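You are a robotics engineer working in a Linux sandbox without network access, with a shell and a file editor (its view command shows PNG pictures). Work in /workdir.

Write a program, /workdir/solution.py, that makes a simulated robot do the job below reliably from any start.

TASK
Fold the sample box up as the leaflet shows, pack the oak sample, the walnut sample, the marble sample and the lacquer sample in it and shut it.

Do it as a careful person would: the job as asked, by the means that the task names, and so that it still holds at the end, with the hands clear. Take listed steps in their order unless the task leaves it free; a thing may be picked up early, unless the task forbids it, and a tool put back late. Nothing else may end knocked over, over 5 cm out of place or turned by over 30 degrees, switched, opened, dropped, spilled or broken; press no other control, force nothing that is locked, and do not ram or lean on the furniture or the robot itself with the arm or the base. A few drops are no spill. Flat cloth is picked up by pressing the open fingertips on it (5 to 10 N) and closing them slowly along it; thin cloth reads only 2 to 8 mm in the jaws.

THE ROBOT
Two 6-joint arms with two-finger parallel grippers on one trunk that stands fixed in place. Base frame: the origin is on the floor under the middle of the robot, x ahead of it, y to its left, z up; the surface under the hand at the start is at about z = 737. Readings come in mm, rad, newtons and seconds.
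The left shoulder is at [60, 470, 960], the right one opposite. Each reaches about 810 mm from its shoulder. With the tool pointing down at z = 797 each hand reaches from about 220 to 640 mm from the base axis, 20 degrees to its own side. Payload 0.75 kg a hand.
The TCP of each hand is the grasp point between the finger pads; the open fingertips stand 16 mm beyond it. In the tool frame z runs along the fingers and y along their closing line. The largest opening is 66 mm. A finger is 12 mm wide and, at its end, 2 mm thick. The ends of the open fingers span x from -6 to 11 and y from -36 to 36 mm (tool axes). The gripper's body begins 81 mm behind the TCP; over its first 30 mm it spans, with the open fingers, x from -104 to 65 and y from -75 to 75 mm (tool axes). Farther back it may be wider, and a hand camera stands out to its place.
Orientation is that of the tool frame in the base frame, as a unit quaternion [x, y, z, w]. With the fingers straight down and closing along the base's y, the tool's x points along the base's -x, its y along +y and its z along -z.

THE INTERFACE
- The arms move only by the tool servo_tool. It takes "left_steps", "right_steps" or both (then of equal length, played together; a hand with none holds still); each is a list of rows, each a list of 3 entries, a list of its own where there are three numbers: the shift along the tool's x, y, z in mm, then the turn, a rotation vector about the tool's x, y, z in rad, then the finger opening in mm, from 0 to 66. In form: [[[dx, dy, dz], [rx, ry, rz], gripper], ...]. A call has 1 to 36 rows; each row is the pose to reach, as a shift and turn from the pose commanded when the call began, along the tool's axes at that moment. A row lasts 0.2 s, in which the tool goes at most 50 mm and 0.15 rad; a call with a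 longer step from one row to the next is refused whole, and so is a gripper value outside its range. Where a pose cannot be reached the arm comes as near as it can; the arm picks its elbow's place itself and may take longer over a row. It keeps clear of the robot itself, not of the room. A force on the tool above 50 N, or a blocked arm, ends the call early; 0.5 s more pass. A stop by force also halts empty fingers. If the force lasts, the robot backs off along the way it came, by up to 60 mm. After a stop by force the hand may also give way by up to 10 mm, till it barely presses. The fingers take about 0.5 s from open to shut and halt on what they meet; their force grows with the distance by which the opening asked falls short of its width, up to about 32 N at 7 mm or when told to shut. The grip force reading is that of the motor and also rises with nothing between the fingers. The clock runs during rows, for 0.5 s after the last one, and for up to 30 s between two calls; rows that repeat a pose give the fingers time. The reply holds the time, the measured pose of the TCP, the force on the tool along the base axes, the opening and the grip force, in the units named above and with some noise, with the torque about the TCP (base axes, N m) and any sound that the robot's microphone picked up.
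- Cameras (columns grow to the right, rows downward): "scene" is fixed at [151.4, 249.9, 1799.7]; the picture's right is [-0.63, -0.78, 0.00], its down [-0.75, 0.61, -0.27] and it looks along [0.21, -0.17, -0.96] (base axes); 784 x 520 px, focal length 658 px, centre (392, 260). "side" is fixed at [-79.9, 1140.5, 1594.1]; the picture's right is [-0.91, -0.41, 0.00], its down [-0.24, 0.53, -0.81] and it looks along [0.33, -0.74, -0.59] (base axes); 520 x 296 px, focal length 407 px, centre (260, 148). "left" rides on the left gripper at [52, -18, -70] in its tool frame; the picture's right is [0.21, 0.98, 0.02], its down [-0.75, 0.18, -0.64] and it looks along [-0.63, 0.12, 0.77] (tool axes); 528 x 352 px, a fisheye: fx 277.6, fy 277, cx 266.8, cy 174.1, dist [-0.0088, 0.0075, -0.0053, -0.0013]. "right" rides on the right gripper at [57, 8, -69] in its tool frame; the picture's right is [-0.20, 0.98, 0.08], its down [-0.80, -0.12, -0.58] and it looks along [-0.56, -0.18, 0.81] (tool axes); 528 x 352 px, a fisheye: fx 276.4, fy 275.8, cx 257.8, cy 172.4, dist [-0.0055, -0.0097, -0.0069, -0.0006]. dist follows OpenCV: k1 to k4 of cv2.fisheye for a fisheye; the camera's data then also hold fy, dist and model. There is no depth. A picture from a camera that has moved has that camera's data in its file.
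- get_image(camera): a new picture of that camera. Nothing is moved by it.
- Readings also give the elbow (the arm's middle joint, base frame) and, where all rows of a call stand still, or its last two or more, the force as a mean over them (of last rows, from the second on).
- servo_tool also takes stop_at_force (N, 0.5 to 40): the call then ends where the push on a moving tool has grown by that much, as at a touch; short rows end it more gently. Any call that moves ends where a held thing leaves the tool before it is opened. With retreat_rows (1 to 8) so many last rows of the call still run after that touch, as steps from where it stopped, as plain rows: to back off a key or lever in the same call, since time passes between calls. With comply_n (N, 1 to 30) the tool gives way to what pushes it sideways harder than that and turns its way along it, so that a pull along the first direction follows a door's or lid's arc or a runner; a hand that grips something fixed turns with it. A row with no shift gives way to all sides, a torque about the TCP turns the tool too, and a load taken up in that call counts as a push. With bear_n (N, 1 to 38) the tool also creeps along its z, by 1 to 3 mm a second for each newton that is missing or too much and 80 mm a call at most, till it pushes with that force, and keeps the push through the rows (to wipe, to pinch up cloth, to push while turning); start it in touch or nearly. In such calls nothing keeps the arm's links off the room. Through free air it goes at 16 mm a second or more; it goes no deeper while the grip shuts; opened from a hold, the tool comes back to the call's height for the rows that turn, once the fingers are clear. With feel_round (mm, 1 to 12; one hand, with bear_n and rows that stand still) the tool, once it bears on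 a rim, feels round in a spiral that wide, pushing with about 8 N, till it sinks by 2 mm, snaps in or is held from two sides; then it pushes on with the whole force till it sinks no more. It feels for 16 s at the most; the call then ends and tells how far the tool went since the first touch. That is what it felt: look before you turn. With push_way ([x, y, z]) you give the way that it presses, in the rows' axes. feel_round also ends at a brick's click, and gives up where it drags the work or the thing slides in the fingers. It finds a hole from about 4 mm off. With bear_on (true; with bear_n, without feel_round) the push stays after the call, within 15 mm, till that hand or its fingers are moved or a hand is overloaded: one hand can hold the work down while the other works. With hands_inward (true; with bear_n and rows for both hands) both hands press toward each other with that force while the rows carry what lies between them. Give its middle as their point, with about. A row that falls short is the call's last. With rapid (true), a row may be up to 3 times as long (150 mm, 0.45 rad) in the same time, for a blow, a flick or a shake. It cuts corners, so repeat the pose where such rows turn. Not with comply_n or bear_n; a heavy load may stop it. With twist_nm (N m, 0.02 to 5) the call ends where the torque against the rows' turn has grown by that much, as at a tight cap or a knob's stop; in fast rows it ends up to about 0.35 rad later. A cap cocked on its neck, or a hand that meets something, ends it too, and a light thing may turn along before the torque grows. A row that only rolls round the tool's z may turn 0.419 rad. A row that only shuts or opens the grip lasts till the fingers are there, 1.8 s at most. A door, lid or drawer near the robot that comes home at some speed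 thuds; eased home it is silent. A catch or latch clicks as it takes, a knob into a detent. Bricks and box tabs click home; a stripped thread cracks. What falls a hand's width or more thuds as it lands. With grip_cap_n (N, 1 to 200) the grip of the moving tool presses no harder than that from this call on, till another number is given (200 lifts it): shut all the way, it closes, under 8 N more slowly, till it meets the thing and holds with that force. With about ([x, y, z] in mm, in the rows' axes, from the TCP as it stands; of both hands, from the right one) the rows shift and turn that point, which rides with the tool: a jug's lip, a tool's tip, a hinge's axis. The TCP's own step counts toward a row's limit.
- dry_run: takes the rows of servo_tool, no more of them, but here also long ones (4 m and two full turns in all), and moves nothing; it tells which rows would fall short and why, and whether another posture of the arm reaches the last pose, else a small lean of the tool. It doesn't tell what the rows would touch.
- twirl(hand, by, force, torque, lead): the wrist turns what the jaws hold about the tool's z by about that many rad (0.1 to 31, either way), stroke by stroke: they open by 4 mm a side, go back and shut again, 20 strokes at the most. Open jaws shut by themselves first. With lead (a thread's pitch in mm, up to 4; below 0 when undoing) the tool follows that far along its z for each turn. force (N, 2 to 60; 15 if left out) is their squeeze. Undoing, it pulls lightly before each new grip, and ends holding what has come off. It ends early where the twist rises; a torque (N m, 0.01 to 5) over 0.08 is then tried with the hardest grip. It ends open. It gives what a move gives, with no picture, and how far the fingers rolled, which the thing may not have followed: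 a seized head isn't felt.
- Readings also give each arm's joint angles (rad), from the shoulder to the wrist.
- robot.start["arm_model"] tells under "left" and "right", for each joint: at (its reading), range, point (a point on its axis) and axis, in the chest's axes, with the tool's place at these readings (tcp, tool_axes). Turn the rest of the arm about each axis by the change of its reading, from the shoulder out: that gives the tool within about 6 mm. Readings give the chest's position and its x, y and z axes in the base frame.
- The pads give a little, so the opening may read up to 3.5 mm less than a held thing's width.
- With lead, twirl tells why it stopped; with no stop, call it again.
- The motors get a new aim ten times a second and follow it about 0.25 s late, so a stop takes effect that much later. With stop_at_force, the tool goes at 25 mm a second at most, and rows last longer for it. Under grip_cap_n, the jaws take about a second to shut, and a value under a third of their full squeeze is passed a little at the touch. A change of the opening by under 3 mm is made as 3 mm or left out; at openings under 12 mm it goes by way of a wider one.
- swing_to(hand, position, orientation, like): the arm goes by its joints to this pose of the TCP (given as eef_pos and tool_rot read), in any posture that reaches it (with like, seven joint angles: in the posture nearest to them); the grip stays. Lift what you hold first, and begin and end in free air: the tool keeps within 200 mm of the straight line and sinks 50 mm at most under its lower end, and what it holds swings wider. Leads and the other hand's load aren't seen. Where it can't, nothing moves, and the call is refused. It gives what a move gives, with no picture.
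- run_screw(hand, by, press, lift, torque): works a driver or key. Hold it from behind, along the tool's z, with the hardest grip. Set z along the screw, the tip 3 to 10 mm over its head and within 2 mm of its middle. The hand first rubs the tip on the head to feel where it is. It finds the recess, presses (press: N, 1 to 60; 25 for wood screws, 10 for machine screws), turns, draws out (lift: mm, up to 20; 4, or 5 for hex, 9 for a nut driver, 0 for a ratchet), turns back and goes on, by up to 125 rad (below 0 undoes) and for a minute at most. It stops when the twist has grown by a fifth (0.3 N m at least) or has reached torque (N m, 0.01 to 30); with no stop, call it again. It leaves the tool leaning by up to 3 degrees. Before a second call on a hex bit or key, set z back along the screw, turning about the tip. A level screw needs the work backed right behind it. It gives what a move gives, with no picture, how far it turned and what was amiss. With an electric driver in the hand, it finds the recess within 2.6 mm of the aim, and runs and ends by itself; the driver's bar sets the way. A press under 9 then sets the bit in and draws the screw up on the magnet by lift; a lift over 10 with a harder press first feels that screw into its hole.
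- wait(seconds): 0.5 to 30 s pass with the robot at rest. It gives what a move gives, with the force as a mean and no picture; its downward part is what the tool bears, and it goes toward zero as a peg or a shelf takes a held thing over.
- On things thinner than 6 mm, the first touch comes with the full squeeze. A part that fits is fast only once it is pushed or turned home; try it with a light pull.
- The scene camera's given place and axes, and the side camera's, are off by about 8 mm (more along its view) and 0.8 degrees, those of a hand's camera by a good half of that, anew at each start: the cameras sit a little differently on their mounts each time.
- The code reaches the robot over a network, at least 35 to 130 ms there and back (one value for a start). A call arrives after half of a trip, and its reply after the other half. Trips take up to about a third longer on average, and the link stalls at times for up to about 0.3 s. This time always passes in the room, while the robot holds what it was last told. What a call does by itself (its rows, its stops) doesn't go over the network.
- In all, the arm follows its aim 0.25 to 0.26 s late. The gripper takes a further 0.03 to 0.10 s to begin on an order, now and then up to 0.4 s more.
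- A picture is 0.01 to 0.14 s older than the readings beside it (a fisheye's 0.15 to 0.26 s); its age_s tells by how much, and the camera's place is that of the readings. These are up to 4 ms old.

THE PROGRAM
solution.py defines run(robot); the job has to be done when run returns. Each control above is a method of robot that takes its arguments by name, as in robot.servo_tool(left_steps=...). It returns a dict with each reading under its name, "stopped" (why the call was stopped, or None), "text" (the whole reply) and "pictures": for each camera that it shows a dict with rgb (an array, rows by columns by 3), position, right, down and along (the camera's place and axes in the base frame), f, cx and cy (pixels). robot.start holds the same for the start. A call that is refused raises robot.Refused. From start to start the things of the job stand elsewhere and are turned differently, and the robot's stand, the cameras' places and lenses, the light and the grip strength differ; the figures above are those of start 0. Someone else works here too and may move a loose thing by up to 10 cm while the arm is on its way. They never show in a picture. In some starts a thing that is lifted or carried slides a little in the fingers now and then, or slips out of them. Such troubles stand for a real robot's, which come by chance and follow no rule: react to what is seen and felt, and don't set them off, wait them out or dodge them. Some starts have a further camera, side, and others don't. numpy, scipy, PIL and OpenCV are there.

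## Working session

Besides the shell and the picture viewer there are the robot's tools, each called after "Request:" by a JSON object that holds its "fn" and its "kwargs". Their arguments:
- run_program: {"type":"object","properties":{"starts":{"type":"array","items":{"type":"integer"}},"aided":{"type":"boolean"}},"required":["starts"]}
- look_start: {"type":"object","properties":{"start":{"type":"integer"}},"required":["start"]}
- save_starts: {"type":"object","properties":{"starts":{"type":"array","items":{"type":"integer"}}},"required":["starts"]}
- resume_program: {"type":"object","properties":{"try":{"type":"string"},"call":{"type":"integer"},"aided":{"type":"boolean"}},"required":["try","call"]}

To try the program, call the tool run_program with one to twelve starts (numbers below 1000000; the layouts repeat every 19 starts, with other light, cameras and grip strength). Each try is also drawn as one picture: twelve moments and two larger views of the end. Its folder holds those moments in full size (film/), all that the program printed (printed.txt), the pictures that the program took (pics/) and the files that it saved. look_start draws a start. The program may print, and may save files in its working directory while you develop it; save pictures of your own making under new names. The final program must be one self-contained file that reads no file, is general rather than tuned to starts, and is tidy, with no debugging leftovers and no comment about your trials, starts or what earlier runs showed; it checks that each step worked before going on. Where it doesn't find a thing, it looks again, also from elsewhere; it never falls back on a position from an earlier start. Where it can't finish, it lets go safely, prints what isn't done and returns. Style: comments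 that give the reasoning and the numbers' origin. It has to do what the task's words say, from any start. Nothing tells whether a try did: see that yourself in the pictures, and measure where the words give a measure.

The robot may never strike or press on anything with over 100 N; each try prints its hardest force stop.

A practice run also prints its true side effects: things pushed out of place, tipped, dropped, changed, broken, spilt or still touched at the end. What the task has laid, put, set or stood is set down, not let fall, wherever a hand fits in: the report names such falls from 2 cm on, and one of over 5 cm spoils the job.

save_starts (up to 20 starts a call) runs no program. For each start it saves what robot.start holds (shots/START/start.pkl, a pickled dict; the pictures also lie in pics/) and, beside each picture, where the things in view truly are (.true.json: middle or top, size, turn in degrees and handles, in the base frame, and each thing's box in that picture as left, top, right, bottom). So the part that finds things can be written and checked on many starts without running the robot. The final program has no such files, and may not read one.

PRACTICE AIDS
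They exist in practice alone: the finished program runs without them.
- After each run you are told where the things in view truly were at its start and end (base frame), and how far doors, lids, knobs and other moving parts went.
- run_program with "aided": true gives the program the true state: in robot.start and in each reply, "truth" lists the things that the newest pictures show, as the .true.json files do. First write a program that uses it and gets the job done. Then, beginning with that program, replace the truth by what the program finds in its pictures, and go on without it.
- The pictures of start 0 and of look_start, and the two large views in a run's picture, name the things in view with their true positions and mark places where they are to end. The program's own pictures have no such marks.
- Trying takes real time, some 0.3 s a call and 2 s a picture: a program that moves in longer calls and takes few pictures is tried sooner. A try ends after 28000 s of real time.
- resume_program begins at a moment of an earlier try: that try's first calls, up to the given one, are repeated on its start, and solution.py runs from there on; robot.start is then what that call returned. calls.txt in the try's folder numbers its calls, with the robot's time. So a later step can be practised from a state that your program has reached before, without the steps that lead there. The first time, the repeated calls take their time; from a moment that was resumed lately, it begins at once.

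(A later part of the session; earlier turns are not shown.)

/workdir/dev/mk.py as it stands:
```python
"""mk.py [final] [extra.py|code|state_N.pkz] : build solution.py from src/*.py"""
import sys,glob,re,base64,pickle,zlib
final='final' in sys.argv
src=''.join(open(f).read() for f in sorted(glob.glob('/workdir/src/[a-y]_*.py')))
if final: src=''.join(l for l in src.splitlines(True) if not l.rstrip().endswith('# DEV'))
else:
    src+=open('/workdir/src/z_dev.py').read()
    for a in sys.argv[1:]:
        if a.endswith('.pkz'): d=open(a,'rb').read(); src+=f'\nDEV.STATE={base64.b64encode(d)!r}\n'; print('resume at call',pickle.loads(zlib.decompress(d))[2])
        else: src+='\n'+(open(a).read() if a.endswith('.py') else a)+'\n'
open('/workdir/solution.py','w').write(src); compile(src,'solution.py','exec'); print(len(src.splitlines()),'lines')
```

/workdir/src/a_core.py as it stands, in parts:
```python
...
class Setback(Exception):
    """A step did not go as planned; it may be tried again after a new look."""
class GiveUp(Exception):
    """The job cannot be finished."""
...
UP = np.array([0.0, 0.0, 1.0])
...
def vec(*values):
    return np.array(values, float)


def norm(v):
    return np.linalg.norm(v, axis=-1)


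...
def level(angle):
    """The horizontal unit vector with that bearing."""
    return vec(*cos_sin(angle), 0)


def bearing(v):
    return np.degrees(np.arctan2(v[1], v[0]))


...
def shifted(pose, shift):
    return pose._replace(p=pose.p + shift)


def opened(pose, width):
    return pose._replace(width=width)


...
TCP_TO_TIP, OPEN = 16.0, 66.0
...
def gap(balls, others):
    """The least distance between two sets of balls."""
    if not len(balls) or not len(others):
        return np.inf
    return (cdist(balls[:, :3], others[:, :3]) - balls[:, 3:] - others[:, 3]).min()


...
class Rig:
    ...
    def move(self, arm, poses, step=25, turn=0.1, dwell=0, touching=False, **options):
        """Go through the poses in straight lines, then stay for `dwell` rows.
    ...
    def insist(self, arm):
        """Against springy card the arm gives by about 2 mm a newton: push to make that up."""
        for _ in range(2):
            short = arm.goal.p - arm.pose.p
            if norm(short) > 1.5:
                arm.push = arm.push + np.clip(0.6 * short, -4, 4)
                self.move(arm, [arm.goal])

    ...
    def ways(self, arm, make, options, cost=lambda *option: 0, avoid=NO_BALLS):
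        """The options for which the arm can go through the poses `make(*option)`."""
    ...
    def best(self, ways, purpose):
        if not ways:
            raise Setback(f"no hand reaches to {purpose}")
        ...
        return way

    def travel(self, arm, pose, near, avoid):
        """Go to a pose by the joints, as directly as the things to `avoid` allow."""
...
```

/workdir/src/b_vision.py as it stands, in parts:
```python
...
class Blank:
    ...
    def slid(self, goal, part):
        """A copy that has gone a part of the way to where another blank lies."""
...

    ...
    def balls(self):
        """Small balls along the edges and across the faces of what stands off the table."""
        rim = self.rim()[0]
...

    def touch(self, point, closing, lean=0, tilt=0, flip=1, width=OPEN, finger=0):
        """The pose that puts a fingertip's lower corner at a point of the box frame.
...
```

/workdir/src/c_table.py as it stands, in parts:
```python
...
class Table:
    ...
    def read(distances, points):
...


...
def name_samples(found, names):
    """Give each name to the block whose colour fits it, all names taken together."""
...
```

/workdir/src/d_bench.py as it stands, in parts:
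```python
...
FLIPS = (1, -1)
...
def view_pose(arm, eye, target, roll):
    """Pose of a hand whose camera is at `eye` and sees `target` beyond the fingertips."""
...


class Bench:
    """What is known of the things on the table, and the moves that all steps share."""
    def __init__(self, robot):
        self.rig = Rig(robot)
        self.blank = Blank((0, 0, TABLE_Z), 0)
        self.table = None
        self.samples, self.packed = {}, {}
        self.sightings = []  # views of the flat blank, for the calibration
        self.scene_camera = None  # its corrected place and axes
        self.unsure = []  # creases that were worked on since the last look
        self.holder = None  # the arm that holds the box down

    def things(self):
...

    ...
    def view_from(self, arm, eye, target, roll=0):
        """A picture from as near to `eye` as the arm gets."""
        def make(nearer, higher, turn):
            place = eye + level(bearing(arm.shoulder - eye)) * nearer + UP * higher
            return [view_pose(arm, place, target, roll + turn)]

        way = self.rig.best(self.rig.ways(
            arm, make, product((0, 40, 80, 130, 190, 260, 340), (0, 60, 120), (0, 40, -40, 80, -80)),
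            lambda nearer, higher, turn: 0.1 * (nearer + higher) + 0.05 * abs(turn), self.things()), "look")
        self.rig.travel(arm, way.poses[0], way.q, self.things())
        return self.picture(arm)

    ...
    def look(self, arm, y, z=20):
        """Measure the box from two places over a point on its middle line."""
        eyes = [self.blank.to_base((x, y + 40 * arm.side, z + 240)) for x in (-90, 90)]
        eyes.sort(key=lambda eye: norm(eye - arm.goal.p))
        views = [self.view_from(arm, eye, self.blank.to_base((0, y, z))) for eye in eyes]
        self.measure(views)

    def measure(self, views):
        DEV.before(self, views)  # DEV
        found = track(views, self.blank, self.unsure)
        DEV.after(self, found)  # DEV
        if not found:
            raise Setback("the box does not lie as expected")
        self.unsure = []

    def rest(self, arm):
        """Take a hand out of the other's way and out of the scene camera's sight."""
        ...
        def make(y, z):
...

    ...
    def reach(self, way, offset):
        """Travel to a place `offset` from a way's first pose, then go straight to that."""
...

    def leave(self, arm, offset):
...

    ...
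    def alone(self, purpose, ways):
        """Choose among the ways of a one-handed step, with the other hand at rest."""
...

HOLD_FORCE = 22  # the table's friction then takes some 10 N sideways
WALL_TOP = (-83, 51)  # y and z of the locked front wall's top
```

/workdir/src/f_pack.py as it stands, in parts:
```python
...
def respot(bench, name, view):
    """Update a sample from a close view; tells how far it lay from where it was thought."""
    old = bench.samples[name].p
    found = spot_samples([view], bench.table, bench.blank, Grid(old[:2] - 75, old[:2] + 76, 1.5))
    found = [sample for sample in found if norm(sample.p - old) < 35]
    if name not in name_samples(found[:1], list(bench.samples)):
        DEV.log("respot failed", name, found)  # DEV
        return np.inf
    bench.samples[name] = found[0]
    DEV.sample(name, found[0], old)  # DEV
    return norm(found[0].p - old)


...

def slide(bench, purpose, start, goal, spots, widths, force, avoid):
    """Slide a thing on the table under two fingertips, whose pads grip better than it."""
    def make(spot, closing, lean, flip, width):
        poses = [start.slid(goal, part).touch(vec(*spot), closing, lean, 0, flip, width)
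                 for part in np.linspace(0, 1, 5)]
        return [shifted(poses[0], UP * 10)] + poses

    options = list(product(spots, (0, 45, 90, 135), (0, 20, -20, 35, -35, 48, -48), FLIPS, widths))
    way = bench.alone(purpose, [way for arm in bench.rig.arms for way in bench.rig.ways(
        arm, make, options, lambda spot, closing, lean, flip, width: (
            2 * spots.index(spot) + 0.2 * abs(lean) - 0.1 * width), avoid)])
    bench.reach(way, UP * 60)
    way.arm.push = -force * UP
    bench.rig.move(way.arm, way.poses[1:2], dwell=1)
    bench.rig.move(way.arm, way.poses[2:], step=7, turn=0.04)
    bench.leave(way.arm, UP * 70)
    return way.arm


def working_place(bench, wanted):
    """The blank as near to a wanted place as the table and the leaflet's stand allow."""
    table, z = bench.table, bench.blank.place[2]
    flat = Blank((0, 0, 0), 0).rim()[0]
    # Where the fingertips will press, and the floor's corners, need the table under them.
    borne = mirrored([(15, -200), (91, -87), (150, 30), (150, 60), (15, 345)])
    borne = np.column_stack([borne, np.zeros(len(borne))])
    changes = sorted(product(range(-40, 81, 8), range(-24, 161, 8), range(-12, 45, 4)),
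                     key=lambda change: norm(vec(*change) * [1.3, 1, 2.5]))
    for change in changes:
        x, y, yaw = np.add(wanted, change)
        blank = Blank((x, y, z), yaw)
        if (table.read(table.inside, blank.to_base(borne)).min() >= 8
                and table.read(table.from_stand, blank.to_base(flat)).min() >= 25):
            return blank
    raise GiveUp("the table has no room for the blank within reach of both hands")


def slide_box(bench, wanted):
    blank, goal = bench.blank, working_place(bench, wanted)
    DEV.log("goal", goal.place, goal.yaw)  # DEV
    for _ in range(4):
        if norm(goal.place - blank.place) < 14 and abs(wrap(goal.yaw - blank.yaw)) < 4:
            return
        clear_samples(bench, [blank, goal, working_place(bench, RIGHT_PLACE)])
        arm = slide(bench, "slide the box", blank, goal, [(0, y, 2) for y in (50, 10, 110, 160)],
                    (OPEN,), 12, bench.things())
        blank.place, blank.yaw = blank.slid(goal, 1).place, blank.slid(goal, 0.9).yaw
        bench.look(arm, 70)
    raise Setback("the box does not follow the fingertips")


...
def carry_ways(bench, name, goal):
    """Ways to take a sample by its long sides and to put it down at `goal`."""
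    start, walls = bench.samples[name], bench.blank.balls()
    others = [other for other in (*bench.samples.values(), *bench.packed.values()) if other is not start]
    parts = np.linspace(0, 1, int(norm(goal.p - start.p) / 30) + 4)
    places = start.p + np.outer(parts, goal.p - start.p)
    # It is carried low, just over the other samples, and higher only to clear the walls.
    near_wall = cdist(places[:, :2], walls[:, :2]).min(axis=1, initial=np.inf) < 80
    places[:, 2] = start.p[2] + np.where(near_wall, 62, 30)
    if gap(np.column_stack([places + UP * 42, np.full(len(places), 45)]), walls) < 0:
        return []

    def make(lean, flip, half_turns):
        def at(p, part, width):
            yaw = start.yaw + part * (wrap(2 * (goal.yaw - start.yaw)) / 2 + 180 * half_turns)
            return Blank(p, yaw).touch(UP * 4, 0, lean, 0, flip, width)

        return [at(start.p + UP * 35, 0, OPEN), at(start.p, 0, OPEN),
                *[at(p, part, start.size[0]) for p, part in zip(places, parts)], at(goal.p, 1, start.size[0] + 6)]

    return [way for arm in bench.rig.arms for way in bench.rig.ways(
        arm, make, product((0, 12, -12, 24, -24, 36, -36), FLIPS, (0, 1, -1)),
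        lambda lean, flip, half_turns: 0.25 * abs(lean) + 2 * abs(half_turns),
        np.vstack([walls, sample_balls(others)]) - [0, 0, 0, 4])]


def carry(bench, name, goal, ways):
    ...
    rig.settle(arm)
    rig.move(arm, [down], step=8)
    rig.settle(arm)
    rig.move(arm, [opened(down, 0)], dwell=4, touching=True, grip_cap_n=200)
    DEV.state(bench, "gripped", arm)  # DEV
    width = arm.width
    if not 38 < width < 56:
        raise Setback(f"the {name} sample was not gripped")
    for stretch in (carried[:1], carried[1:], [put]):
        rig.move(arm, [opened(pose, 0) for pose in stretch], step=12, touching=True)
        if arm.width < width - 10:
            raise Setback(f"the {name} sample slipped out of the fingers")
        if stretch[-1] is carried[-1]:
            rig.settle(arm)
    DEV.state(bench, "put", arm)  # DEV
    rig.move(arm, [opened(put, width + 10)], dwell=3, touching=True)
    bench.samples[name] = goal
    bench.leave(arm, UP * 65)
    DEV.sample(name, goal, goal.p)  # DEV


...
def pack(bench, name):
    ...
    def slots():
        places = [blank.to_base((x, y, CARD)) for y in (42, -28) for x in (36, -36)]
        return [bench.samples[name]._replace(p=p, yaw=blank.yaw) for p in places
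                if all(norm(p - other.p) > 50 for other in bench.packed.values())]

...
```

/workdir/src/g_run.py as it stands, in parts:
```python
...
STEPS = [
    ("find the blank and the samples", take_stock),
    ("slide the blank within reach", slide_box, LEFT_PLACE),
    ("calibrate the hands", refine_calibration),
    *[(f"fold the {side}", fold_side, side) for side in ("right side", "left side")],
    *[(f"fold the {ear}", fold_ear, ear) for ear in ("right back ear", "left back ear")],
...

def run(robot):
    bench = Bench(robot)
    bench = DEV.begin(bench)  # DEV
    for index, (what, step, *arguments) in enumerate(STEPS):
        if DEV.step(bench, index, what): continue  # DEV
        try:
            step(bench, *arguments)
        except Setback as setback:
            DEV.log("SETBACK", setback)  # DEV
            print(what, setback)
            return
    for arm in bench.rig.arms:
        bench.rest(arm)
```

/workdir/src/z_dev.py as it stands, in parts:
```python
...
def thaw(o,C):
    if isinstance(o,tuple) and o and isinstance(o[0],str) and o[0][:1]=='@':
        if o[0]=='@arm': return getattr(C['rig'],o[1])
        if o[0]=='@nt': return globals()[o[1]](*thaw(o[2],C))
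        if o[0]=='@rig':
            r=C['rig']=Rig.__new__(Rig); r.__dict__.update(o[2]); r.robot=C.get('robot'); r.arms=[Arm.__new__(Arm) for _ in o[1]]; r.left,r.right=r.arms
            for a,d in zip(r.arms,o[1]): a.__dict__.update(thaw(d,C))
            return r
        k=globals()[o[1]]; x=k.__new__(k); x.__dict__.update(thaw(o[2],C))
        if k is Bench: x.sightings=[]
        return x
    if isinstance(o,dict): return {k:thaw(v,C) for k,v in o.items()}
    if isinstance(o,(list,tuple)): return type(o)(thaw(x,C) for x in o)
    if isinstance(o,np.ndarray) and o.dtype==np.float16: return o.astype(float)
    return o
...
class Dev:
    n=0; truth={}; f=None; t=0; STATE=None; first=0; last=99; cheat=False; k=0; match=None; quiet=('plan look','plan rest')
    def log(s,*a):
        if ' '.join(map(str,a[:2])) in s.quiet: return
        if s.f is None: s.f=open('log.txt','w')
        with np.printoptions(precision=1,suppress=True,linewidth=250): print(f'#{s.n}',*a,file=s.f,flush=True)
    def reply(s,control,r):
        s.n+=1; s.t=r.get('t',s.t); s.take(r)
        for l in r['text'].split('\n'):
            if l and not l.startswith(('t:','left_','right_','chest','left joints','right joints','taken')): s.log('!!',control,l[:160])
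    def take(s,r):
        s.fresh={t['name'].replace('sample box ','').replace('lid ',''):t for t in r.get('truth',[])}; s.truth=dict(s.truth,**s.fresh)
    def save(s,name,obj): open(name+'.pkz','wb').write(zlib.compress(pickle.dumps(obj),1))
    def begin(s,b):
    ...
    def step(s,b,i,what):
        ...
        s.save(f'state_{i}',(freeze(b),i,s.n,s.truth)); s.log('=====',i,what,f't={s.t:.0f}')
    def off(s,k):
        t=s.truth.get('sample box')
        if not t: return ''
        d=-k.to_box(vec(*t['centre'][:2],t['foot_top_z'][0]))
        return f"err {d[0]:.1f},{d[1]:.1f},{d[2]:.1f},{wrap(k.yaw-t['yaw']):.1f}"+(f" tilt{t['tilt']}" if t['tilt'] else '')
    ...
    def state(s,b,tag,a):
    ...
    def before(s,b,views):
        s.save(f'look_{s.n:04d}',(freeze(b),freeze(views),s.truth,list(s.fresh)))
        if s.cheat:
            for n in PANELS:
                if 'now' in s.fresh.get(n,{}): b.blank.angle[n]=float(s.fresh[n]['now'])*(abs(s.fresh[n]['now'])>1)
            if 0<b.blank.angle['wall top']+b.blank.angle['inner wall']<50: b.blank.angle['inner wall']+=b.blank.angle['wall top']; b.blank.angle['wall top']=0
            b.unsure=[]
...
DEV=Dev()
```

```bash
cd /workdir; cat > dev/logs.sh <<'E'
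#!/bin/bash
# logs.sh [pattern] [tail n] [run prefix]
p=${3:-$(ls /workdir/runs | tail -1 | cut -d_ -f1)}
for d in /workdir/runs/${p}_*; do echo "## $(basename $d)"; grep -E -- "${1:-.}" $d/log.txt | tail -n ${2:-400} | cut -c1-${W:-190}; grep -A12 Traceback $d/printed.txt | tail -6; done
E
chmod +x dev/logs.sh; dev/logs.sh
```

```text
## 052_start1
#0 ===== 0 find the blank and the samples t=0
#36 survey 1613 1623 err -3.0,2.2,-0.2,0.6
#37 ===== 1 slide the blank within reach t=74
#37 goal [390.   70.  736.8] 0
#39   sample oak [ 450.  -280.5] moved 14 0.92 err [1.  2.5] -1
#39 plan carry the oak sample right (0, 1, 0) 48 48
#44 respot failed oak [Sample(p=array([ 450. , -282. ,  736.8]), yaw=144, size=array([52.6, 67.2, 20.2]), colour=array([ 0.1, -0.4, -0.1], dtype=float32), score=np.float32(0.96346116))]
#44 SETBACK the oak sample has moved
## 052_start14
#0 ===== 0 find the blank and the samples t=0
#23 SETBACK no hand reaches to look
```

```bash
cd /workdir && cat > dev/ed.py <<'E'
def sub(f,*pairs):
    import glob
    p=glob.glob(f'/workdir/src/{f}_*.py')[0] if len(f)==1 else f; s=open(p).read()
    for a,b in zip(pairs[::2],pairs[1::2]):
        if isinstance(a,tuple):
            i=s.index(a[0]); j=s.index(a[1],i+1) if a[1] else len(s); s=s[:i]+b+s[j:]
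        else:
            assert s.count(a)==1,(s.count(a),a); s=s.replace(a,b)
    open(p,'w').write(s)
E
python3 - <<'E'
exec(open('/workdir/dev/ed.py').read())
sub('d',('        def make(nearer, higher, turn):','        self.rig.travel(arm, way.poses[0], way.q, self.things())\n        return self.picture'),'''        def make(nearer, higher, turn):
            place = eye + level(bearing(arm.shoulder - eye)) * (too_far + nearer) + UP * higher
            return [view_pose(arm, place, target, roll + turn)]

        too_far = max(norm((eye - arm.shoulder)[:2]) - 620, 0)
        way = self.rig.best(self.rig.ways(
            arm, make, product((0, 30, 60, 100, 150, 210), (0, 60, 120), (0, 40, -40, 80, -80)),
            lambda nearer, higher, turn: 0.1 * (nearer + higher) + 0.05 * abs(turn), self.things()), "look")
''')
sub('f','if name not in name_samples(found[:1], list(bench.samples)):','if not found:')
sub('z',"""        s.fresh={t['name'].replace('sample box ','').replace('lid ',''):t for t in r.get('truth',[])}; s.truth=dict(s.truth,**s.fresh)""",
"""        s.fresh={t['name'].replace('sample box ','').replace('lid ',''):dict(t,n=s.n) for t in r.get('truth',[])}; s.truth=dict(s.truth,**s.fresh)""",
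"        s.save(f'look_","        s.fresh={k:t for k,t in s.truth.items() if t['n']>s.n-2*len(views)}\n        s.save(f'look_")
E
python3 dev/mk.py "DEV.cheat=True"
```

```text
1968 lines
```

Request:
{"fn": "run_program", "kwargs": {"starts": [14,1], "aided": true}}

```text
start 14: the program ran to its end; ended at 139 s after 78 calls; force stops 0; side effects: none; picture: runs/053_start14/film.png
truly, at the start (base frame, mm): sample box middle [399.0, 244.0, 738.0], turned 7.0 degrees; oak sample middle [419.0, -22.0, 746.0], turned 65.0 degrees; sample box inside top [399.0, 246.0, 740.0], turned 7.0 degrees; walnut sample middle [294.0, -173.0, 746.0], turned -64.0 degrees; marble sample middle [284.0, -68.0, 746.0], turned 9.0 degrees; lacquer sample middle [429.0, -147.0, 746.0], turned 75.0 degrees; sample box front wall middle [413.0, 134.0, 738.0], turned to -0.0 degrees (shut 90.0, open 0.0); sample box wall top middle [417.0, 107.0, 738.0], turned to -0.0 degrees (shut 90.0, open 0.0); sample box left front ear middle [299.0, 118.0, 738.0], turned to -0.0 degrees (shut 90.0, open 0.0); sample box inner wall middle [420.0, 80.0, 738.0], turned to 0.0 degrees (shut 90.0, open 0.0); sample box left side middle [285.0, 229.0, 738.0], turned to 0.0 degrees (shut 90.0, open 0.0); sample box right front ear middle [528.0, 147.0, 738.0], turned to -0.0 degrees (shut 90.0, open 0.0); sample box right side middle [514.0, 259.0, 738.0], turned to 0.0 degrees (shut 90.0, open 0.0); sample box back wall middle [385.0, 354.0, 738.0], turned to -0.0 degrees (shut 90.0, open 0.0); sample box left back ear middle [271.0, 339.0, 738.0], turned to 0.0 degrees (shut 90.0, open 0.0); sample box right back ear middle [500.0, 368.0, 738.0], turned to 0.0 degrees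 (shut 90.0, open 0.0)
truly, at the end (base frame, mm): sample box middle [399.0, 244.0, 738.0], turned 7.0 degrees; oak sample middle [419.0, -22.0, 746.0], turned 65.0 degrees; sample box inside top [399.0, 246.0, 740.0], turned 7.0 degrees; walnut sample middle [288.0, -289.0, 746.0], turned -52.0 degrees; marble sample middle [289.0, -129.0, 746.0], turned 9.0 degrees; lacquer sample middle [549.0, -227.0, 746.0], turned 116.0 degrees; sample box left front ear middle [299.0, 118.0, 738.0], turned to -0.0 degrees (shut 90.0, open 0.0); sample box inner wall middle [420.0, 80.0, 738.0], turned to 0.0 degrees (shut 90.0, open 0.0); sample box wall top middle [417.0, 107.0, 738.0], turned to -0.0 degrees (shut 90.0, open 0.0); sample box left back ear middle [271.0, 339.0, 738.0], turned to 0.0 degrees (shut 90.0, open 0.0); sample box front wall middle [413.0, 134.0, 738.0], turned to -0.0 degrees (shut 90.0, open 0.0); sample box left lid wing middle [267.0, 448.0, 738.0], turned to 0.0 degrees (shut 90.0, open 0.0); sample box back wall middle [385.0, 354.0, 738.0], turned to -0.0 degrees (shut 90.0, open 0.0); sample box lid middle [372.0, 459.0, 738.0], turned to 0.0 degrees (shut 90.0, open 0.0); sample box left side middle [285.0, 229.0, 738.0], turned to 0.0 degrees (shut 90.0, open 0.0); sample box lid flap middle [359.0, 559.0, 738.0], turned to 0.0 degrees (shut 90.0, open 0.0)
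truly, parts that move: sample box front wall turns from 90 (shut) to 0 (open) degrees: -0 at the start, -0 to -0 on the way, -0 at the end; sample box wall top turns from 90 (shut) to 0 (open) degrees: -0 at the start, -0 to -0 on the way, -0 at the end; sample box left front ear turns from 90 (shut) to 0 (open) degrees: -0 at the start, -0 to -0 on the way, -0 at the end; sample box inner wall turns from 90 (shut) to 0 (open) degrees: 0 at the start, 0 to 0 on the way, 0 at the end; sample box left side turns from 90 (shut) to 0 (open) degrees: 0 at the start, 0 to 0 on the way, 0 at the end; sample box right front ear turns from 90 (shut) to 0 (open) degrees: -0 at the start, -0 to -0 on the way, -0 at the end; sample box right side turns from 90 (shut) to 0 (open) degrees: 0 at the start, 0 to 0 on the way, 0 at the end; sample box back wall turns from 90 (shut) to 0 (open) degrees: -0 at the start, -0 to -0 on the way, -0 at the end
slide the blank within reach the marble sample has moved

start 1: the program ran to its end; ended at 241 s after 122 calls; force stops 0; side effects: none; picture: runs/053_start1/film.png
truly, at the start (base frame, mm): sample box middle [373.0, 129.0, 738.0], turned -12.0 degrees; oak sample middle [449.0, -283.0, 745.0], turned 145.0 degrees; sample box inside top [373.0, 130.0, 740.0], turned -12.0 degrees; walnut sample middle [561.0, -149.0, 745.0], turned -105.0 degrees; marble sample middle [254.0, -151.0, 745.0], turned -112.0 degrees; lacquer sample middle [224.0, -258.0, 745.0], turned 69.0 degrees; sample box left front ear middle [237.0, 42.0, 738.0], turned to -0.0 degrees (shut 90.0, open 0.0); sample box front wall middle [350.0, 20.0, 738.0], turned to -0.0 degrees (shut 90.0, open 0.0); sample box left side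 middle [260.0, 152.0, 738.0], turned to 0.0 degrees (shut 90.0, open 0.0); sample box wall top middle [345.0, -7.0, 738.0], turned to -0.0 degrees (shut 90.0, open 0.0); sample box inner wall middle [339.0, -33.0, 738.0], turned to 0.0 degrees (shut 90.0, open 0.0); sample box right front ear middle [463.0, -5.0, 738.0], turned to -0.0 degrees (shut 90.0, open 0.0); sample box left back ear middle [282.0, 260.0, 738.0], turned to 0.0 degrees (shut 90.0, open 0.0); sample box back wall middle [395.0, 237.0, 738.0], turned to -0.0 degrees (shut 90.0, open 0.0); sample box right side middle [486.0, 105.0, 738.0], turned to 0.0 degrees (shut 90.0, open 0.0); sample box right back ear middle [508.0, 213.0, 738.0], turned to 0.0 degrees (shut 90.0, open 0.0)
truly, at the end (base frame, mm): sample box middle [392.0, 80.0, 738.0], turned -10.0 degrees; oak sample middle [487.0, -303.0, 745.0], turned 112.0 degrees; sample box inside top [393.0, 81.0, 740.0], turned -10.0 degrees; walnut sample middle [562.0, -232.0, 745.0], turned -65.0 degrees; marble sample middle [289.0, -343.0, 745.0], turned -60.0 degrees; lacquer sample middle [224.0, -258.0, 745.0], turned 69.0 degrees; sample box back wall middle [412.0, 189.0, 738.0], turned to -0.0 degrees (shut 90.0, open 0.0); sample box right back ear middle [525.0, 168.0, 738.0], turned to 0.1 degrees (shut 90.0, open 0.0); sample box right side middle [506.0, 59.0, 738.0], turned to 0.1 degrees (shut 90.0, open 0.0); sample box lid middle [431.0, 292.0, 738.0], turned to 0.0 degrees (shut 90.0, open 0.0); sample box left back ear middle [298.0, 209.0, 738.0], turned to 0.1 degrees (shut 90.0, open 0.0); sample box right lid wing middle [535.0, 277.0, 738.0], turned to 0.0 degrees (shut 90.0, open 0.0); sample box left side middle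 [278.0, 100.0, 738.0], turned to 0.1 degrees (shut 90.0, open 0.0); sample box front wall middle [373.0, -29.0, 738.0], turned to 0.1 degrees (shut 90.0, open 0.0); sample box right front ear middle [486.0, -51.0, 738.0], turned to 0.1 degrees (shut 90.0, open 0.0); sample box left lid wing middle [327.0, 314.0, 738.0], turned to 0.0 degrees (shut 90.0, open 0.0)
truly, parts that move: sample box left front ear turns from 90 (shut) to 0 (open) degrees: -0 at the start, -0 to -0 on the way, 0 at the end; sample box front wall turns from 90 (shut) to 0 (open) degrees: -0 at the start, -0 to 0.2 on the way, 0.1 at the end; sample box left side turns from 90 (shut) to 0 (open) degrees: 0 at the start, 0 to 0.1 on the way, 0.1 at the end; sample box wall top turns from 90 (shut) to 0 (open) degrees: -0 at the start, -0 to -0 on the way, -0 at the end; sample box inner wall turns from 90 (shut) to 0 (open) degrees: 0 at the start, 0 to 0 on the way, 0 at the end; sample box right front ear turns from 90 (shut) to 0 (open) degrees: -0 at the start, -0 to 0.1 on the way, 0.1 at the end; sample box left back ear turns from 90 (shut) to 0 (open) degrees: 0 at the start, 0 to 0.1 on the way, 0.1 at the end; sample box back wall turns from 90 (shut) to 0 (open) degrees: -0 at the start, -0 to -0 on the way, -0 at the end
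slide the blank within reach the box does not follow the fingertips
```

```bash
cd /workdir; dev/logs.sh
```

```text
## 053_start1
#0 ===== 0 find the blank and the samples t=0
#37 survey 1616 1626 err -2.3,2.4,1.1,0.6
#38 ===== 1 slide the blank within reach t=82
#38 goal [390.   70.  738.1] 0
#40   sample oak [ 450.  -280.5] moved 12 0.95 err [1.  2.5] -1
#40 plan carry the oak sample right (0, 1, 0) 48 48
#44   sample oak [ 450.  -280.5] moved 0 0.97 err [1.  2.5] -1
#44 plan take the oak sample right (0, 1, 0) 48 48
#47   gripped lag 1,0,-1 push 0,0,0 w50.7 err -2.3,2.4,1.1,0.6 
#50   put lag -0,0,1 push 0,0,0 w50.7 err -2.3,2.4,1.1,0.6 
#52   sample oak [ 490. -300.] moved 0 0.95 err [3. 3.] 0
#54   sample marble [ 253.5 -148.5] moved 2 0.97 err [-0.5  2.5] 0
#54 plan carry the marble sample right (-24, 1, 0) 25 25
#57   sample marble [ 255.  -148.5] moved 2 0.96 err [1.  2.5] 0
#57 plan take the marble sample right (-24, 1, 0) 25 25
#60   gripped lag 1,1,-1 push 0,0,0 w51.5 err -2.3,2.4,1.1,0.6 
#64   put lag 1,-1,-0 push 0,0,0 w51.5 err -2.3,2.4,1.1,0.6 
#66   sample marble [ 290. -340.] moved 0 0.97 err [1. 3.] -1
#68   sample walnut [ 561. -147.] moved 0 0.97 err [0. 2.] 1
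#68 plan carry the walnut sample right (12, 1, 0) 26 26
#71   sample walnut [ 556.5 -145.5] moved 5 0.96 err [-4.5  3.5] 1
#71 plan take the walnut sample right (12, 1, 0) 29 29
#78   gripped lag 2,3,4 push 0,0,0 w50.7 err -2.3,2.4,1.1,0.6 
#81   put lag -0,-1,7 push 0,0,0 w50.7 err -2.3,2.4,1.1,0.6 
#83   sample walnut [ 560. -230.] moved 0 0.97 err [-2.  2.] 1
#84 plan slide the box left ((0, 50, 2), 90, 0, 1, 66.0) 48 48
#93   look 242 252  [389.  90.] -10 err -3.3,3.0,1.3,0.2 
#93 plan slide the box left ((0, 50, 2), 135, 0, -1, 66.0) 48 48
#103   look 217 255  [390.  85.] -10 err -2.4,2.5,1.5,0.3 
#103 plan slide the box left ((0, 50, 2), 135, 0, -1, 66.0) 48 48
#113   look 235 252  [390.  84.] -10 err -2.7,2.1,1.4,0.2 
#113 plan slide the box left ((0, 50, 2), 135, 0, -1, 66.0) 48 48
#122   look 243 252  [391.  82.] -10 err -1.6,2.0,1.5,0.2 
#122 SETBACK the box does not follow the fingertips
## 053_start14
#0 ===== 0 find the blank and the samples t=0
#37 survey 1846 1855 err 1.7,-1.3,-0.2,0.1
#38 ===== 1 slide the blank within reach t=77
#38 goal [390.   70.  736.8] 0
#40   sample walnut [ 294. -174.] moved 0 0.98 err [ 0. -1.] 0
#40 plan carry the walnut sample right (0, 1, 0) 32 32
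#43   sample walnut [ 295.5 -174. ] moved 2 0.97 err [ 1.5 -1. ] 0
#43 plan take the walnut sample right (0, 1, 0) 32 32
#49   gripped lag 0,1,1 push 0,0,0 w49.0 err 1.7,-1.3,-0.2,0.1 
#53   put lag -0,0,1 push 0,0,0 w49.0 err 1.7,-1.3,-0.2,0.1 
#55   sample walnut [ 290. -290.] moved 0 0.98 err [ 2. -1.] 0
#57   sample lacquer [ 430.5 -150. ] moved 2 0.97 err [ 1.5 -3. ] 1
#57 plan carry the lacquer sample right (0, 1, 0) 48 48
#61   sample lacquer [ 430.5 -150. ] moved 0 0.95 err [ 1.5 -3. ] 1
#61 plan take the lacquer sample right (0, 1, 0) 48 48
#66   gripped lag -0,1,-0 push 0,0,0 w49.0 err 1.7,-1.3,-0.2,0.1 
#71   put lag -1,-0,-0 push 0,0,0 w49.0 err 1.7,-1.3,-0.2,0.1 
#73   sample lacquer [ 550. -230.] moved 0 0.97 err [ 1. -3.] 0
#75   sample marble [285. -69.] moved 0 0.98 err [ 1. -1.] -1
#75 plan carry the marble sample right (0, -1, 0) 25 25
#78 respot failed marble []
#78 SETBACK the marble sample has moved
```

```bash
cd /workdir && python3 - <<'E'
exec(open('/workdir/dev/ed.py').read())
sub('f',('def slide(bench','def working_place'),'''def slide(bench, purpose, start, goal, spots, avoid):
    """Slide a thing on the table under two fingertips, whose pads grip better than it.

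    A spot is a point in the thing's frame, the bearing of the jaws and their opening.
    """
    def make(spot, lean, flip):
        point, closing, width = spot
        poses = [start.slid(goal, part).touch(vec(*point), closing, lean, 0, flip, width)
                 for part in np.linspace(0, 1, 5)]
        return [shifted(poses[0], UP * 10)] + poses

    options = list(product(spots, (0, 20, -20, 35, -35, 48, -48), FLIPS))
    way = bench.alone(purpose, [way for arm in bench.rig.arms for way in bench.rig.ways(
        arm, make, options, lambda spot, lean, flip: 2 * spots.index(spot) + 0.2 * abs(lean), avoid)])
    bench.reach(way, UP * 60)
    way.arm.push = -10 * UP
    bench.rig.move(way.arm, way.poses[1:2], dwell=1)
    way.arm.push = way.arm.push + 4 * level(bearing(way.poses[-1].p - way.poses[1].p))  # for friction
    bench.rig.move(way.arm, way.poses[2:], step=7, turn=0.04)
    bench.rig.insist(way.arm)
    DEV.state(bench, "slid", way.arm)  # DEV
    bench.leave(way.arm, UP * 70)
    return way.arm


''','''        arm = slide(bench, "slide the box", blank, goal, [(0, y, 2) for y in (50, 10, 110, 160)],
                    (OPEN,), 12, bench.things())
''','''        # Pressed at a wall's end, the blank turns with the hand more readily than on its floor.
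        spots = [((x, y, 2), 90, 50) for y in (110, 160) for x in (84, -84)]
        arm = slide(bench, "slide the box", blank, goal,
                    spots + [((0, 50, 2), closing, OPEN) for closing in (0, 90)], bench.things())
''','- [0, 0, 0, 4])]','- [0, 0, 0, 6])]','for x in (36, -36)]','for x in (35, -35)]',
('    for stretch in (carried[:1]','    DEV.state(bench, "put"'),'''    try:
        for stretch in (carried[:1], carried[1:], carried[-1:], [put]):
            rig.move(arm, [opened(pose, 0) for pose in stretch], step=12, touching=stretch[0] is put)
            if arm.width < width - 10:
                raise Setback(f"the {name} sample slipped out of the fingers")
    except Setback:
        if arm.width >= width - 10:  # still held, so it goes back to where it lay
            rig.move(arm, [opened(carried[0]._replace(p=vec(*carried[0].p[:2], arm.goal.p[2])), 0),
                           opened(down, 0)], step=12, touching=True)
        raise
''')
sub('d','''

HOLD_FORCE = 22''','''
    def let_go(self):
        """Free both hands from whatever they touch, the holding one last."""
        for arm in sorted(self.rig.arms, key=lambda arm: arm is self.holder):
            if arm is not self.holder and (arm.goal.p[2] < self.blank.place[2] + 60
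                                           or gap(arm.balls(arm.q, arm.width), self.things()) < 15):
                arm.push = np.zeros(3)
                self.rig.move(arm, [opened(shifted(arm.pose, UP * 2), arm.width + 20)], dwell=2, touching=True)
                self.leave(arm, 20 * UP - 50 * arm.goal.R[:, 2])
            self.rest(arm)


HOLD_FORCE = 22''',
'''        eyes = [self.blank''','''        self.last_look = arm, y, z
        eyes = [self.blank''','''        self.holder = None  #''','''        self.last_look = self.rig.left, 0, 20
        self.holder = None  #''')
sub('g',('def run(robot)',None),'''def attempt(bench, step, arguments):
    """Do a step; after a setback let go, see how the box stands and try again."""
    for tries_left in range(4, -1, -1):
        try:
            if tries_left < 4:
                bench.let_go()
                if bench.table:
                    bench.look(*bench.last_look)
            return step(bench, *arguments)
        except Setback as setback:
            DEV.log("SETBACK", setback)  # DEV
            if DEV.give_up(setback): raise GiveUp(setback)  # DEV
            if not tries_left:
                raise GiveUp(setback) from None


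def run(robot):
    bench = Bench(robot)
    bench = DEV.begin(bench)  # DEV
    for index, (what, step, *arguments) in enumerate(STEPS):
        if DEV.step(bench, index, what): continue  # DEV
        try:
            attempt(bench, step, arguments)
        except GiveUp as reason:
            print(f"Could not {what}: {reason}.")
            break  # DEV
            print("Not done:", "; ".join(entry[0] for entry in STEPS[index:]))
            break
    try:
        bench.let_go()
    except Setback as setback:
        print(f"The hands could not be drawn back: {setback}.")
''')
sub('z',"    def off(s,k):","    setbacks=0; patience=4\n    def give_up(s,e):\n        s.setbacks+='sample' not in str(e); return s.setbacks>=s.patience\n    def off(s,k):","quiet=('plan look','plan rest')","quiet=('plan look','plan rest','plan take','plan fold','plan raise','plan swing')","if ' '.join(map(str,a[:2])) in s.quiet","if ' '.join(map(str,a[:2])).startswith(s.quiet)",
"        if k is Bench: x.sightings=[]","        if k is Bench: x.sightings=[]; x.__dict__.setdefault('last_look',(x.rig.left,0,20))")
E
python3 dev/mk.py "DEV.cheat=True"
```

```text
2014 lines
```

Request:
{"fn": "run_program", "kwargs": {"starts": [14,1], "aided": true}}

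```text
start 14: the program ran to its end; ended at 482 s after 268 calls; force stops 0; side effects: none; picture: runs/054_start14/film.png
truly, at the start (base frame, mm): sample box middle [399.0, 244.0, 738.0], turned 7.0 degrees; oak sample middle [419.0, -22.0, 746.0], turned 65.0 degrees; sample box inside top [399.0, 246.0, 740.0], turned 7.0 degrees; walnut sample middle [294.0, -173.0, 746.0], turned -64.0 degrees; marble sample middle [284.0, -68.0, 746.0], turned 9.0 degrees; lacquer sample middle [429.0, -147.0, 746.0], turned 75.0 degrees; sample box front wall middle [413.0, 134.0, 738.0], turned to -0.0 degrees (shut 90.0, open 0.0); sample box wall top middle [417.0, 107.0, 738.0], turned to -0.0 degrees (shut 90.0, open 0.0); sample box left front ear middle [299.0, 118.0, 738.0], turned to -0.0 degrees (shut 90.0, open 0.0); sample box inner wall middle [420.0, 80.0, 738.0], turned to 0.0 degrees (shut 90.0, open 0.0); sample box left side middle [285.0, 229.0, 738.0], turned to 0.0 degrees (shut 90.0, open 0.0); sample box right front ear middle [528.0, 147.0, 738.0], turned to -0.0 degrees (shut 90.0, open 0.0); sample box right side middle [514.0, 259.0, 738.0], turned to 0.0 degrees (shut 90.0, open 0.0); sample box back wall middle [385.0, 354.0, 738.0], turned to -0.0 degrees (shut 90.0, open 0.0); sample box left back ear middle [271.0, 339.0, 738.0], turned to 0.0 degrees (shut 90.0, open 0.0); sample box right back ear middle [500.0, 368.0, 738.0], turned to 0.0 degrees (shut 90.0, open 0.0)
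truly, at the end (base frame, mm): sample box middle [379.0, 74.0, 738.0], turned -5.0 degrees; oak sample middle [610.0, -295.0, 746.0], turned 109.0 degrees; sample box inside top [380.0, 76.0, 740.0], turned -5.0 degrees; walnut sample middle [288.0, -290.0, 746.0], turned -52.0 degrees; marble sample middle [487.0, -308.0, 746.0], turned -68.0 degrees; lacquer sample middle [548.0, -228.0, 746.0], turned 116.0 degrees; sample box left lid wing middle [294.0, 302.0, 738.0], turned to 0.0 degrees (shut 90.0, open 0.0); sample box lid flap middle [407.0, 390.0, 738.0], turned to 0.0 degrees (shut 90.0, open 0.0); sample box lid middle [399.0, 290.0, 738.0], turned to 0.0 degrees (shut 90.0, open 0.0); sample box left back ear middle [274.0, 194.0, 738.0], turned to 0.0 degrees (shut 90.0, open 0.0); sample box back wall middle [389.0, 185.0, 738.0], turned to -0.0 degrees (shut 90.0, open 0.0); sample box right lid wing middle [504.0, 284.0, 738.0], turned to 0.0 degrees (shut 90.0, open 0.0); sample box left side middle [264.0, 85.0, 738.0], turned to 0.0 degrees (shut 90.0, open 0.0); sample box right back ear middle [504.0, 174.0, 738.0], turned to 0.1 degrees (shut 90.0, open 0.0); sample box inner wall middle [365.0, -90.0, 738.0], turned to -0.0 degrees (shut 90.0, open 0.0); sample box wall top middle [367.0, -63.0, 738.0], turned to 0.0 degrees (shut 90.0, open 0.0)
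truly, parts that move: sample box front wall turns from 90 (shut) to 0 (open) degrees: -0 at the start, -0 to -0 on the way, -0 at the end; sample box wall top turns from 90 (shut) to 0 (open) degrees: -0 at the start, -0 to -0 on the way, 0 at the end; sample box left front ear turns from 90 (shut) to 0 (open) degrees: -0 at the start, -0 to -0 on the way, 0 at the end; sample box inner wall turns from 90 (shut) to 0 (open) degrees: 0 at the start, 0 to 0 on the way, -0 at the end; sample box left side turns from 90 (shut) to 0 (open) degrees: 0 at the start, 0 to 0 on the way, 0 at the end; sample box right front ear turns from 90 (shut) to 0 (open) degrees: -0 at the start, -0 to -0 on the way, 0 at the end; sample box right side turns from 90 (shut) to 0 (open) degrees: 0 at the start, 0 to 0 on the way, 0 at the end; sample box back wall turns from 90 (shut) to 0 (open) degrees: -0 at the start, -0 to -0 on the way, -0 at the end
Could not slide the blank within reach: the box does not follow the fingertips.

start 1: the program ran to its end; ended at 508 s after 291 calls; force stops 0; side effects: none; picture: runs/054_start1/film.png
truly, at the start (base frame, mm): sample box middle [373.0, 129.0, 738.0], turned -12.0 degrees; oak sample middle [449.0, -283.0, 745.0], turned 145.0 degrees; sample box inside top [373.0, 130.0, 740.0], turned -12.0 degrees; walnut sample middle [561.0, -149.0, 745.0], turned -105.0 degrees; marble sample middle [254.0, -151.0, 745.0], turned -112.0 degrees; lacquer sample middle [224.0, -258.0, 745.0], turned 69.0 degrees; sample box left front ear middle [237.0, 42.0, 738.0], turned to -0.0 degrees (shut 90.0, open 0.0); sample box front wall middle [350.0, 20.0, 738.0], turned to -0.0 degrees (shut 90.0, open 0.0);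 sample box left side middle [260.0, 152.0, 738.0], turned to 0.0 degrees (shut 90.0, open 0.0); sample box wall top middle [345.0, -7.0, 738.0], turned to -0.0 degrees (shut 90.0, open 0.0); sample box inner wall middle [339.0, -33.0, 738.0], turned to 0.0 degrees (shut 90.0, open 0.0); sample box right front ear middle [463.0, -5.0, 738.0], turned to -0.0 degrees (shut 90.0, open 0.0); sample box left back ear middle [282.0, 260.0, 738.0], turned to 0.0 degrees (shut 90.0, open 0.0); sample box back wall middle [395.0, 237.0, 738.0], turned to -0.0 degrees (shut 90.0, open 0.0); sample box right side middle [486.0, 105.0, 738.0], turned to 0.0 degrees (shut 90.0, open 0.0); sample box right back ear middle [508.0, 213.0, 738.0], turned to 0.0 degrees (shut 90.0, open 0.0)
truly, at the end (base frame, mm): sample box middle [374.0, 89.0, 738.0], turned -14.0 degrees; oak sample middle [490.0, -303.0, 745.0], turned 112.0 degrees; sample box inside top [374.0, 91.0, 740.0], turned -14.0 degrees; walnut sample middle [559.0, -233.0, 745.0], turned -65.0 degrees; marble sample middle [300.0, -351.0, 745.0], turned -63.0 degrees; lacquer sample middle [224.0, -258.0, 745.0], turned 69.0 degrees; sample box left lid wing middle [324.0, 327.0, 738.0], turned to 0.0 degrees (shut 90.0, open 0.0); sample box left back ear middle [288.0, 224.0, 738.0], turned to 0.0 degrees (shut 90.0, open 0.0); sample box lid middle [426.0, 299.0, 738.0], turned to -0.0 degrees (shut 90.0, open 0.0); sample box lid flap middle [450.0, 397.0, 738.0], turned to 0.0 degrees (shut 90.0, open 0.0); sample box back wall middle [400.0, 197.0, 738.0], turned to 0.0 degrees (shut 90.0, open 0.0); sample box right lid wing middle [529.0, 277.0, 738.0], turned to 0.0 degrees (shut 90.0, open 0.0); sample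 box left side middle [261.0, 117.0, 738.0], turned to 0.0 degrees (shut 90.0, open 0.0); sample box right back ear middle [512.0, 168.0, 738.0], turned to 0.0 degrees (shut 90.0, open 0.0); sample box inner wall middle [334.0, -71.0, 738.0], turned to -0.0 degrees (shut 90.0, open 0.0); sample box wall top middle [341.0, -45.0, 738.0], turned to -0.0 degrees (shut 90.0, open 0.0)
truly, parts that move: sample box left front ear turns from 90 (shut) to 0 (open) degrees: -0 at the start, -0 to -0 on the way, 0 at the end; sample box front wall turns from 90 (shut) to 0 (open) degrees: -0 at the start, -0 to 0.1 on the way, 0 at the end; sample box left side turns from 90 (shut) to 0 (open) degrees: 0 at the start, 0 to 0 on the way, 0 at the end; sample box wall top turns from 90 (shut) to 0 (open) degrees: -0 at the start, -0 to -0 on the way, -0 at the end; sample box inner wall turns from 90 (shut) to 0 (open) degrees: 0 at the start, 0 to 0 on the way, -0 at the end; sample box right front ear turns from 90 (shut) to 0 (open) degrees: -0 at the start, -0 to -0 on the way, 0 at the end; sample box left back ear turns from 90 (shut) to 0 (open) degrees: 0 at the start, 0 to 0 on the way, 0 at the end; sample box back wall turns from 90 (shut) to 0 (open) degrees: -0 at the start, -0 to -0 on the way, 0 at the end
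Could not slide the blank within reach: the box does not follow the fingertips.
```

```bash
cd /workdir; dev/logs.sh | grep -vE "  sample|gripped|  put|carry"
```

```text
## 054_start1
#0 ===== 0 find the blank and the samples t=0
#37 survey 1618 1626 err -2.4,2.3,-0.1,0.6
#38 ===== 1 slide the blank within reach t=82
#38 goal [390.   70.  736.9] 0
#54 !! servo_tool stopped in row 8 (right hand): the held thing left the tool; the commanded pose is now the measured one
#55 SETBACK the oak sample slipped out of the fingers
#63   look 228 238  [371. 131.] -11 err -2.3,1.5,-0.1,0.8 
#63 goal [390.   70.  736.9] 0
#66 respot failed oak []
#87 respot failed marble []
#87 SETBACK the marble sample has moved
#94   look 240 243  [371. 131.] -11 err -2.3,1.8,-0.1,0.8 
#94 goal [390.   70.  736.9] 0
#97 respot failed marble []
#134 plan slide the box left (((84, 110, 2), 90, 50), 0, 1) 48 48
#141   slid lag 2,-1,1 push -2,-10,-11 w48.6 err -15.0,29.9,-0.1,1.8 
#146   look 248 266  [379. 101.] -12 err -2.0,3.0,0.3,0.8 
#146 plan slide the box left (((84, 110, 2), 90, 50), 0, 1) 48 48
#153   slid lag -2,1,1 push 0,-5,-11 w49.1 err -1.4,5.2,0.3,0.8 
#158   look 263 268  [378.  99.] -12 err -1.7,2.4,0.2,0.5 
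#158 plan slide the box left (((84, 110, 2), 90, 50), 0, 1) 48 48
#165   slid lag -3,-3,1 push 0,-1,-11 w49.9 err 1.3,7.2,0.2,0.5 
#170   look 261 267  [373.  94.] -13 err -2.2,1.6,0.5,-0.1 
#170 plan slide the box left (((84, 110, 2), 90, 50), 0, 1) 48 48
#177   slid lag -5,-7,1 push -2,-5,-11 w49.9 err -2.4,2.6,0.5,-0.1 
#182   look 266 267  [373.  94.] -13 err -1.7,2.8,0.4,-0.0 
#182 SETBACK the box does not follow the fingertips
#187   look 245 255  [374.  93.] -13 err -1.0,2.0,0.4,-0.2 
#187 goal [390.   70.  737.4] 0
#187 plan slide the box left (((84, 110, 2), 90, 50), 0, -1) 47 47
#194   slid lag -2,1,0 push -2,-3,-11 w49.7 err -1.0,2.0,0.4,-0.2 
#199   look 237 253  [372.  94.] -13 err -1.5,3.0,0.4,0.2 
#199 plan slide the box left (((84, 110, 2), 90, 50), 0, 1) 48 48
#208   slid lag -0,-2,1 push -2,2,-10 w49.9 err -2.5,2.8,0.4,1.2 
#213   look 268 270  [372.  94.] -13 err -1.3,2.7,0.3,0.9 
#213 plan slide the box left (((84, 110, 2), 90, 50), 0, 1) 48 48
#220   slid lag -5,-5,1 push 1,-4,-11 w49.9 err -1.5,3.7,0.3,0.9 
#225   look 266 267  [372.  93.] -13 err -1.5,2.9,0.4,0.8 
#225 plan slide the box left (((84, 110, 2), 90, 50), 0, 1) 48 48
#232   slid lag -2,1,1 push -1,-3,-11 w49.1 err -1.5,2.9,0.4,0.8 
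#237   look 266 268  [373.  93.] -13 err -0.8,3.3,0.3,0.7 
#237 SETBACK the box does not follow the fingertips
#242   look 237 254  [372.  92.] -13 err -1.4,1.8,0.2,0.6 
#242 goal [390.   70.  737.2] 0
#242 plan slide the box left (((84, 110, 2), 90, 50), 0, -1) 47 47
#248   slid lag -3,-0,1 push -0,-0,-11 w49.9 err -2.4,1.6,0.2,0.6 
#253   look 238 248  [373.  93.] -13 err -2.0,2.1,0.5,0.8 
#253 plan slide the box left (((84, 110, 2), 90, 50), 0, 1) 48 48
#260   slid lag -2,1,0 push -1,-2,-10 w49.7 err -2.0,2.1,0.5,0.8 
#265   look 262 264  [372.  93.] -13 err -1.6,2.6,0.4,0.5 
#265 plan slide the box left (((84, 110, 2), 90, 50), 0, 1) 48 48
#274   slid lag -2,1,1 push -2,-3,-11 w49.4 err -2.8,3.3,0.4,0.5 
#279   look 263 265  [373.  92.] -14 err -2.0,2.5,0.5,0.5 
#279 plan slide the box left (((84, 110, 2), 90, 50), 0, 1) 48 48
#285   slid lag -3,-0,0 push -1,-0,-11 w49.9 err -2.0,2.5,0.5,0.5 
#290   look 262 264  [372.  92.] -13 err -2.3,2.4,0.4,0.5 
#290 SETBACK the box does not follow the fingertips
## 054_start14
#0 ===== 0 find the blank and the samples t=0
#37 survey 1849 1866 err 3.1,1.7,-0.6,0.4
#38 ===== 1 slide the blank within reach t=78
#38 goal [390.   70.  736.4] 0
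#109 plan slide the box left (((84, 110, 2), 90, 50), 0, 1) 48 48
#117   slid lag 0,-1,-1 push -3,-7,-9 w50.8 err 22.8,114.1,-0.6,11.4 
#122   look 90 304 LOST [392.  85.] -4 err 2.1,-44.2,-0.6,0.1 
#122 SETBACK the box does not lie as expected
#127   look 261 262  [396. 131.] -4 err 3.4,2.1,-0.5,0.2 
#127 goal [390.   70.  736.5] 0
#127 plan slide the box left (((84, 110, 2), 90, 50), 0, -1) 48 48
#133   slid lag -1,-2,-1 push -2,-8,-9 w50.5 err 10.5,45.6,-0.5,2.2 
#138   look 276 277  [387.  88.] -6 err 3.5,2.7,-0.5,-0.2 
#138 plan slide the box left (((84, 110, 2), 90, 50), 0, 1) 48 48
#142   slid lag -1,1,-1 push -2,-3,-10 w50.2 err 4.8,9.8,-0.5,-0.2 
#147   look 301 302  [385.  82.] -6 err 3.4,2.9,-0.4,0.1 
#147 plan slide the box left (((84, 110, 2), 90, 50), 0, 1) 48 48
#153   slid lag -3,-0,-1 push -1,-3,-9 w49.8 err 5.2,5.1,-0.4,0.1 
#158   look 301 301  [383.  80.] -6 err 4.0,3.3,-0.5,0.1 
#158 plan slide the box left (((84, 110, 2), 90, 50), 0, 1) 48 48
#164   slid lag -5,-5,-1 push -2,-4,-9 w50.0 err 4.0,3.3,-0.5,0.1 
#169   look 300 301  [383.  79.] -6 err 3.9,2.8,-0.4,0.0 
#169 SETBACK the box does not follow the fingertips
#174   look 284 285  [383.  79.] -6 err 3.7,2.5,-0.4,0.0 
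#174 goal [390.   70.  736.6] 0
#174 plan slide the box left (((84, 110, 2), 90, 50), 0, -1) 48 48
#180   slid lag -2,1,-1 push -2,-2,-9 w49.8 err 3.6,3.5,-0.4,0.0 
#185   look 285 287  [382.  78.] -6 err 3.8,3.4,-0.5,-0.1 
#185 plan slide the box left (((84, 110, 2), 90, 50), 0, 1) 48 48
#191   slid lag -2,1,-1 push -1,0,-9 w49.8 err 3.8,3.4,-0.5,-0.1 
#196   look 302 303  [383.  79.] -6 err 4.3,3.0,-0.4,-0.2 
#196 plan slide the box left (((84, 110, 2), 90, 50), 0, 1) 48 48
#202   slid lag -2,0,-1 push -2,0,-9 w50.0 err 4.3,3.0,-0.4,-0.2 
#207   look 304 305  [382.  78.] -6 err 3.5,2.5,-0.4,-0.2 
#207 plan slide the box left (((84, 110, 2), 90, 50), 0, 1) 48 48
#213   slid lag -2,1,-1 push -1,1,-9 w50.0 err 1.3,4.3,-0.4,-1.2 
#218   look 304 306  [383.  77.] -5 err 4.1,3.4,-0.3,-0.0 
#218 SETBACK the box does not follow the fingertips
#223   look 288 290  [383.  77.] -5 err 3.9,3.2,-0.3,0.0 
#223 goal [390.   70.  736.7] 0
#223 plan slide the box left (((84, 110, 2), 90, 50), 0, -1) 48 48
#229   slid lag -3,1,-1 push -1,0,-9 w50.0 err 4.0,2.2,-0.3,0.0 
#234   look 283 285  [383.  77.] -5 err 3.9,2.4,-0.3,0.2 
#234 plan slide the box left (((84, 110, 2), 90, 50), 0, 1) 48 48
#240   slid lag -2,1,-1 push -1,-1,-9 w49.5 err 3.8,3.4,-0.3,0.2 
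#245   look 302 306  [382.  77.] -5 err 3.2,2.9,-0.0,-0.1 
#245 plan slide the box left (((84, 110, 2), 90, 50), 0, 1) 48 48
#251   slid lag -3,0,-1 push -0,1,-9 w50.2 err 2.2,2.8,-0.0,-0.1 
#256   look 306 306  [383.  77.] -5 err 2.9,3.5,-0.1,0.0 
#256 plan slide the box left (((84, 110, 2), 90, 50), 0, 1) 48 48
#262   slid lag -3,1,-1 push -1,-0,-9 w49.8 err 2.9,3.5,-0.1,0.0 
#267   look 304 305  [384.  77.] -5 err 4.3,3.5,-0.3,0.0 
#267 SETBACK the box does not follow the fingertips
```

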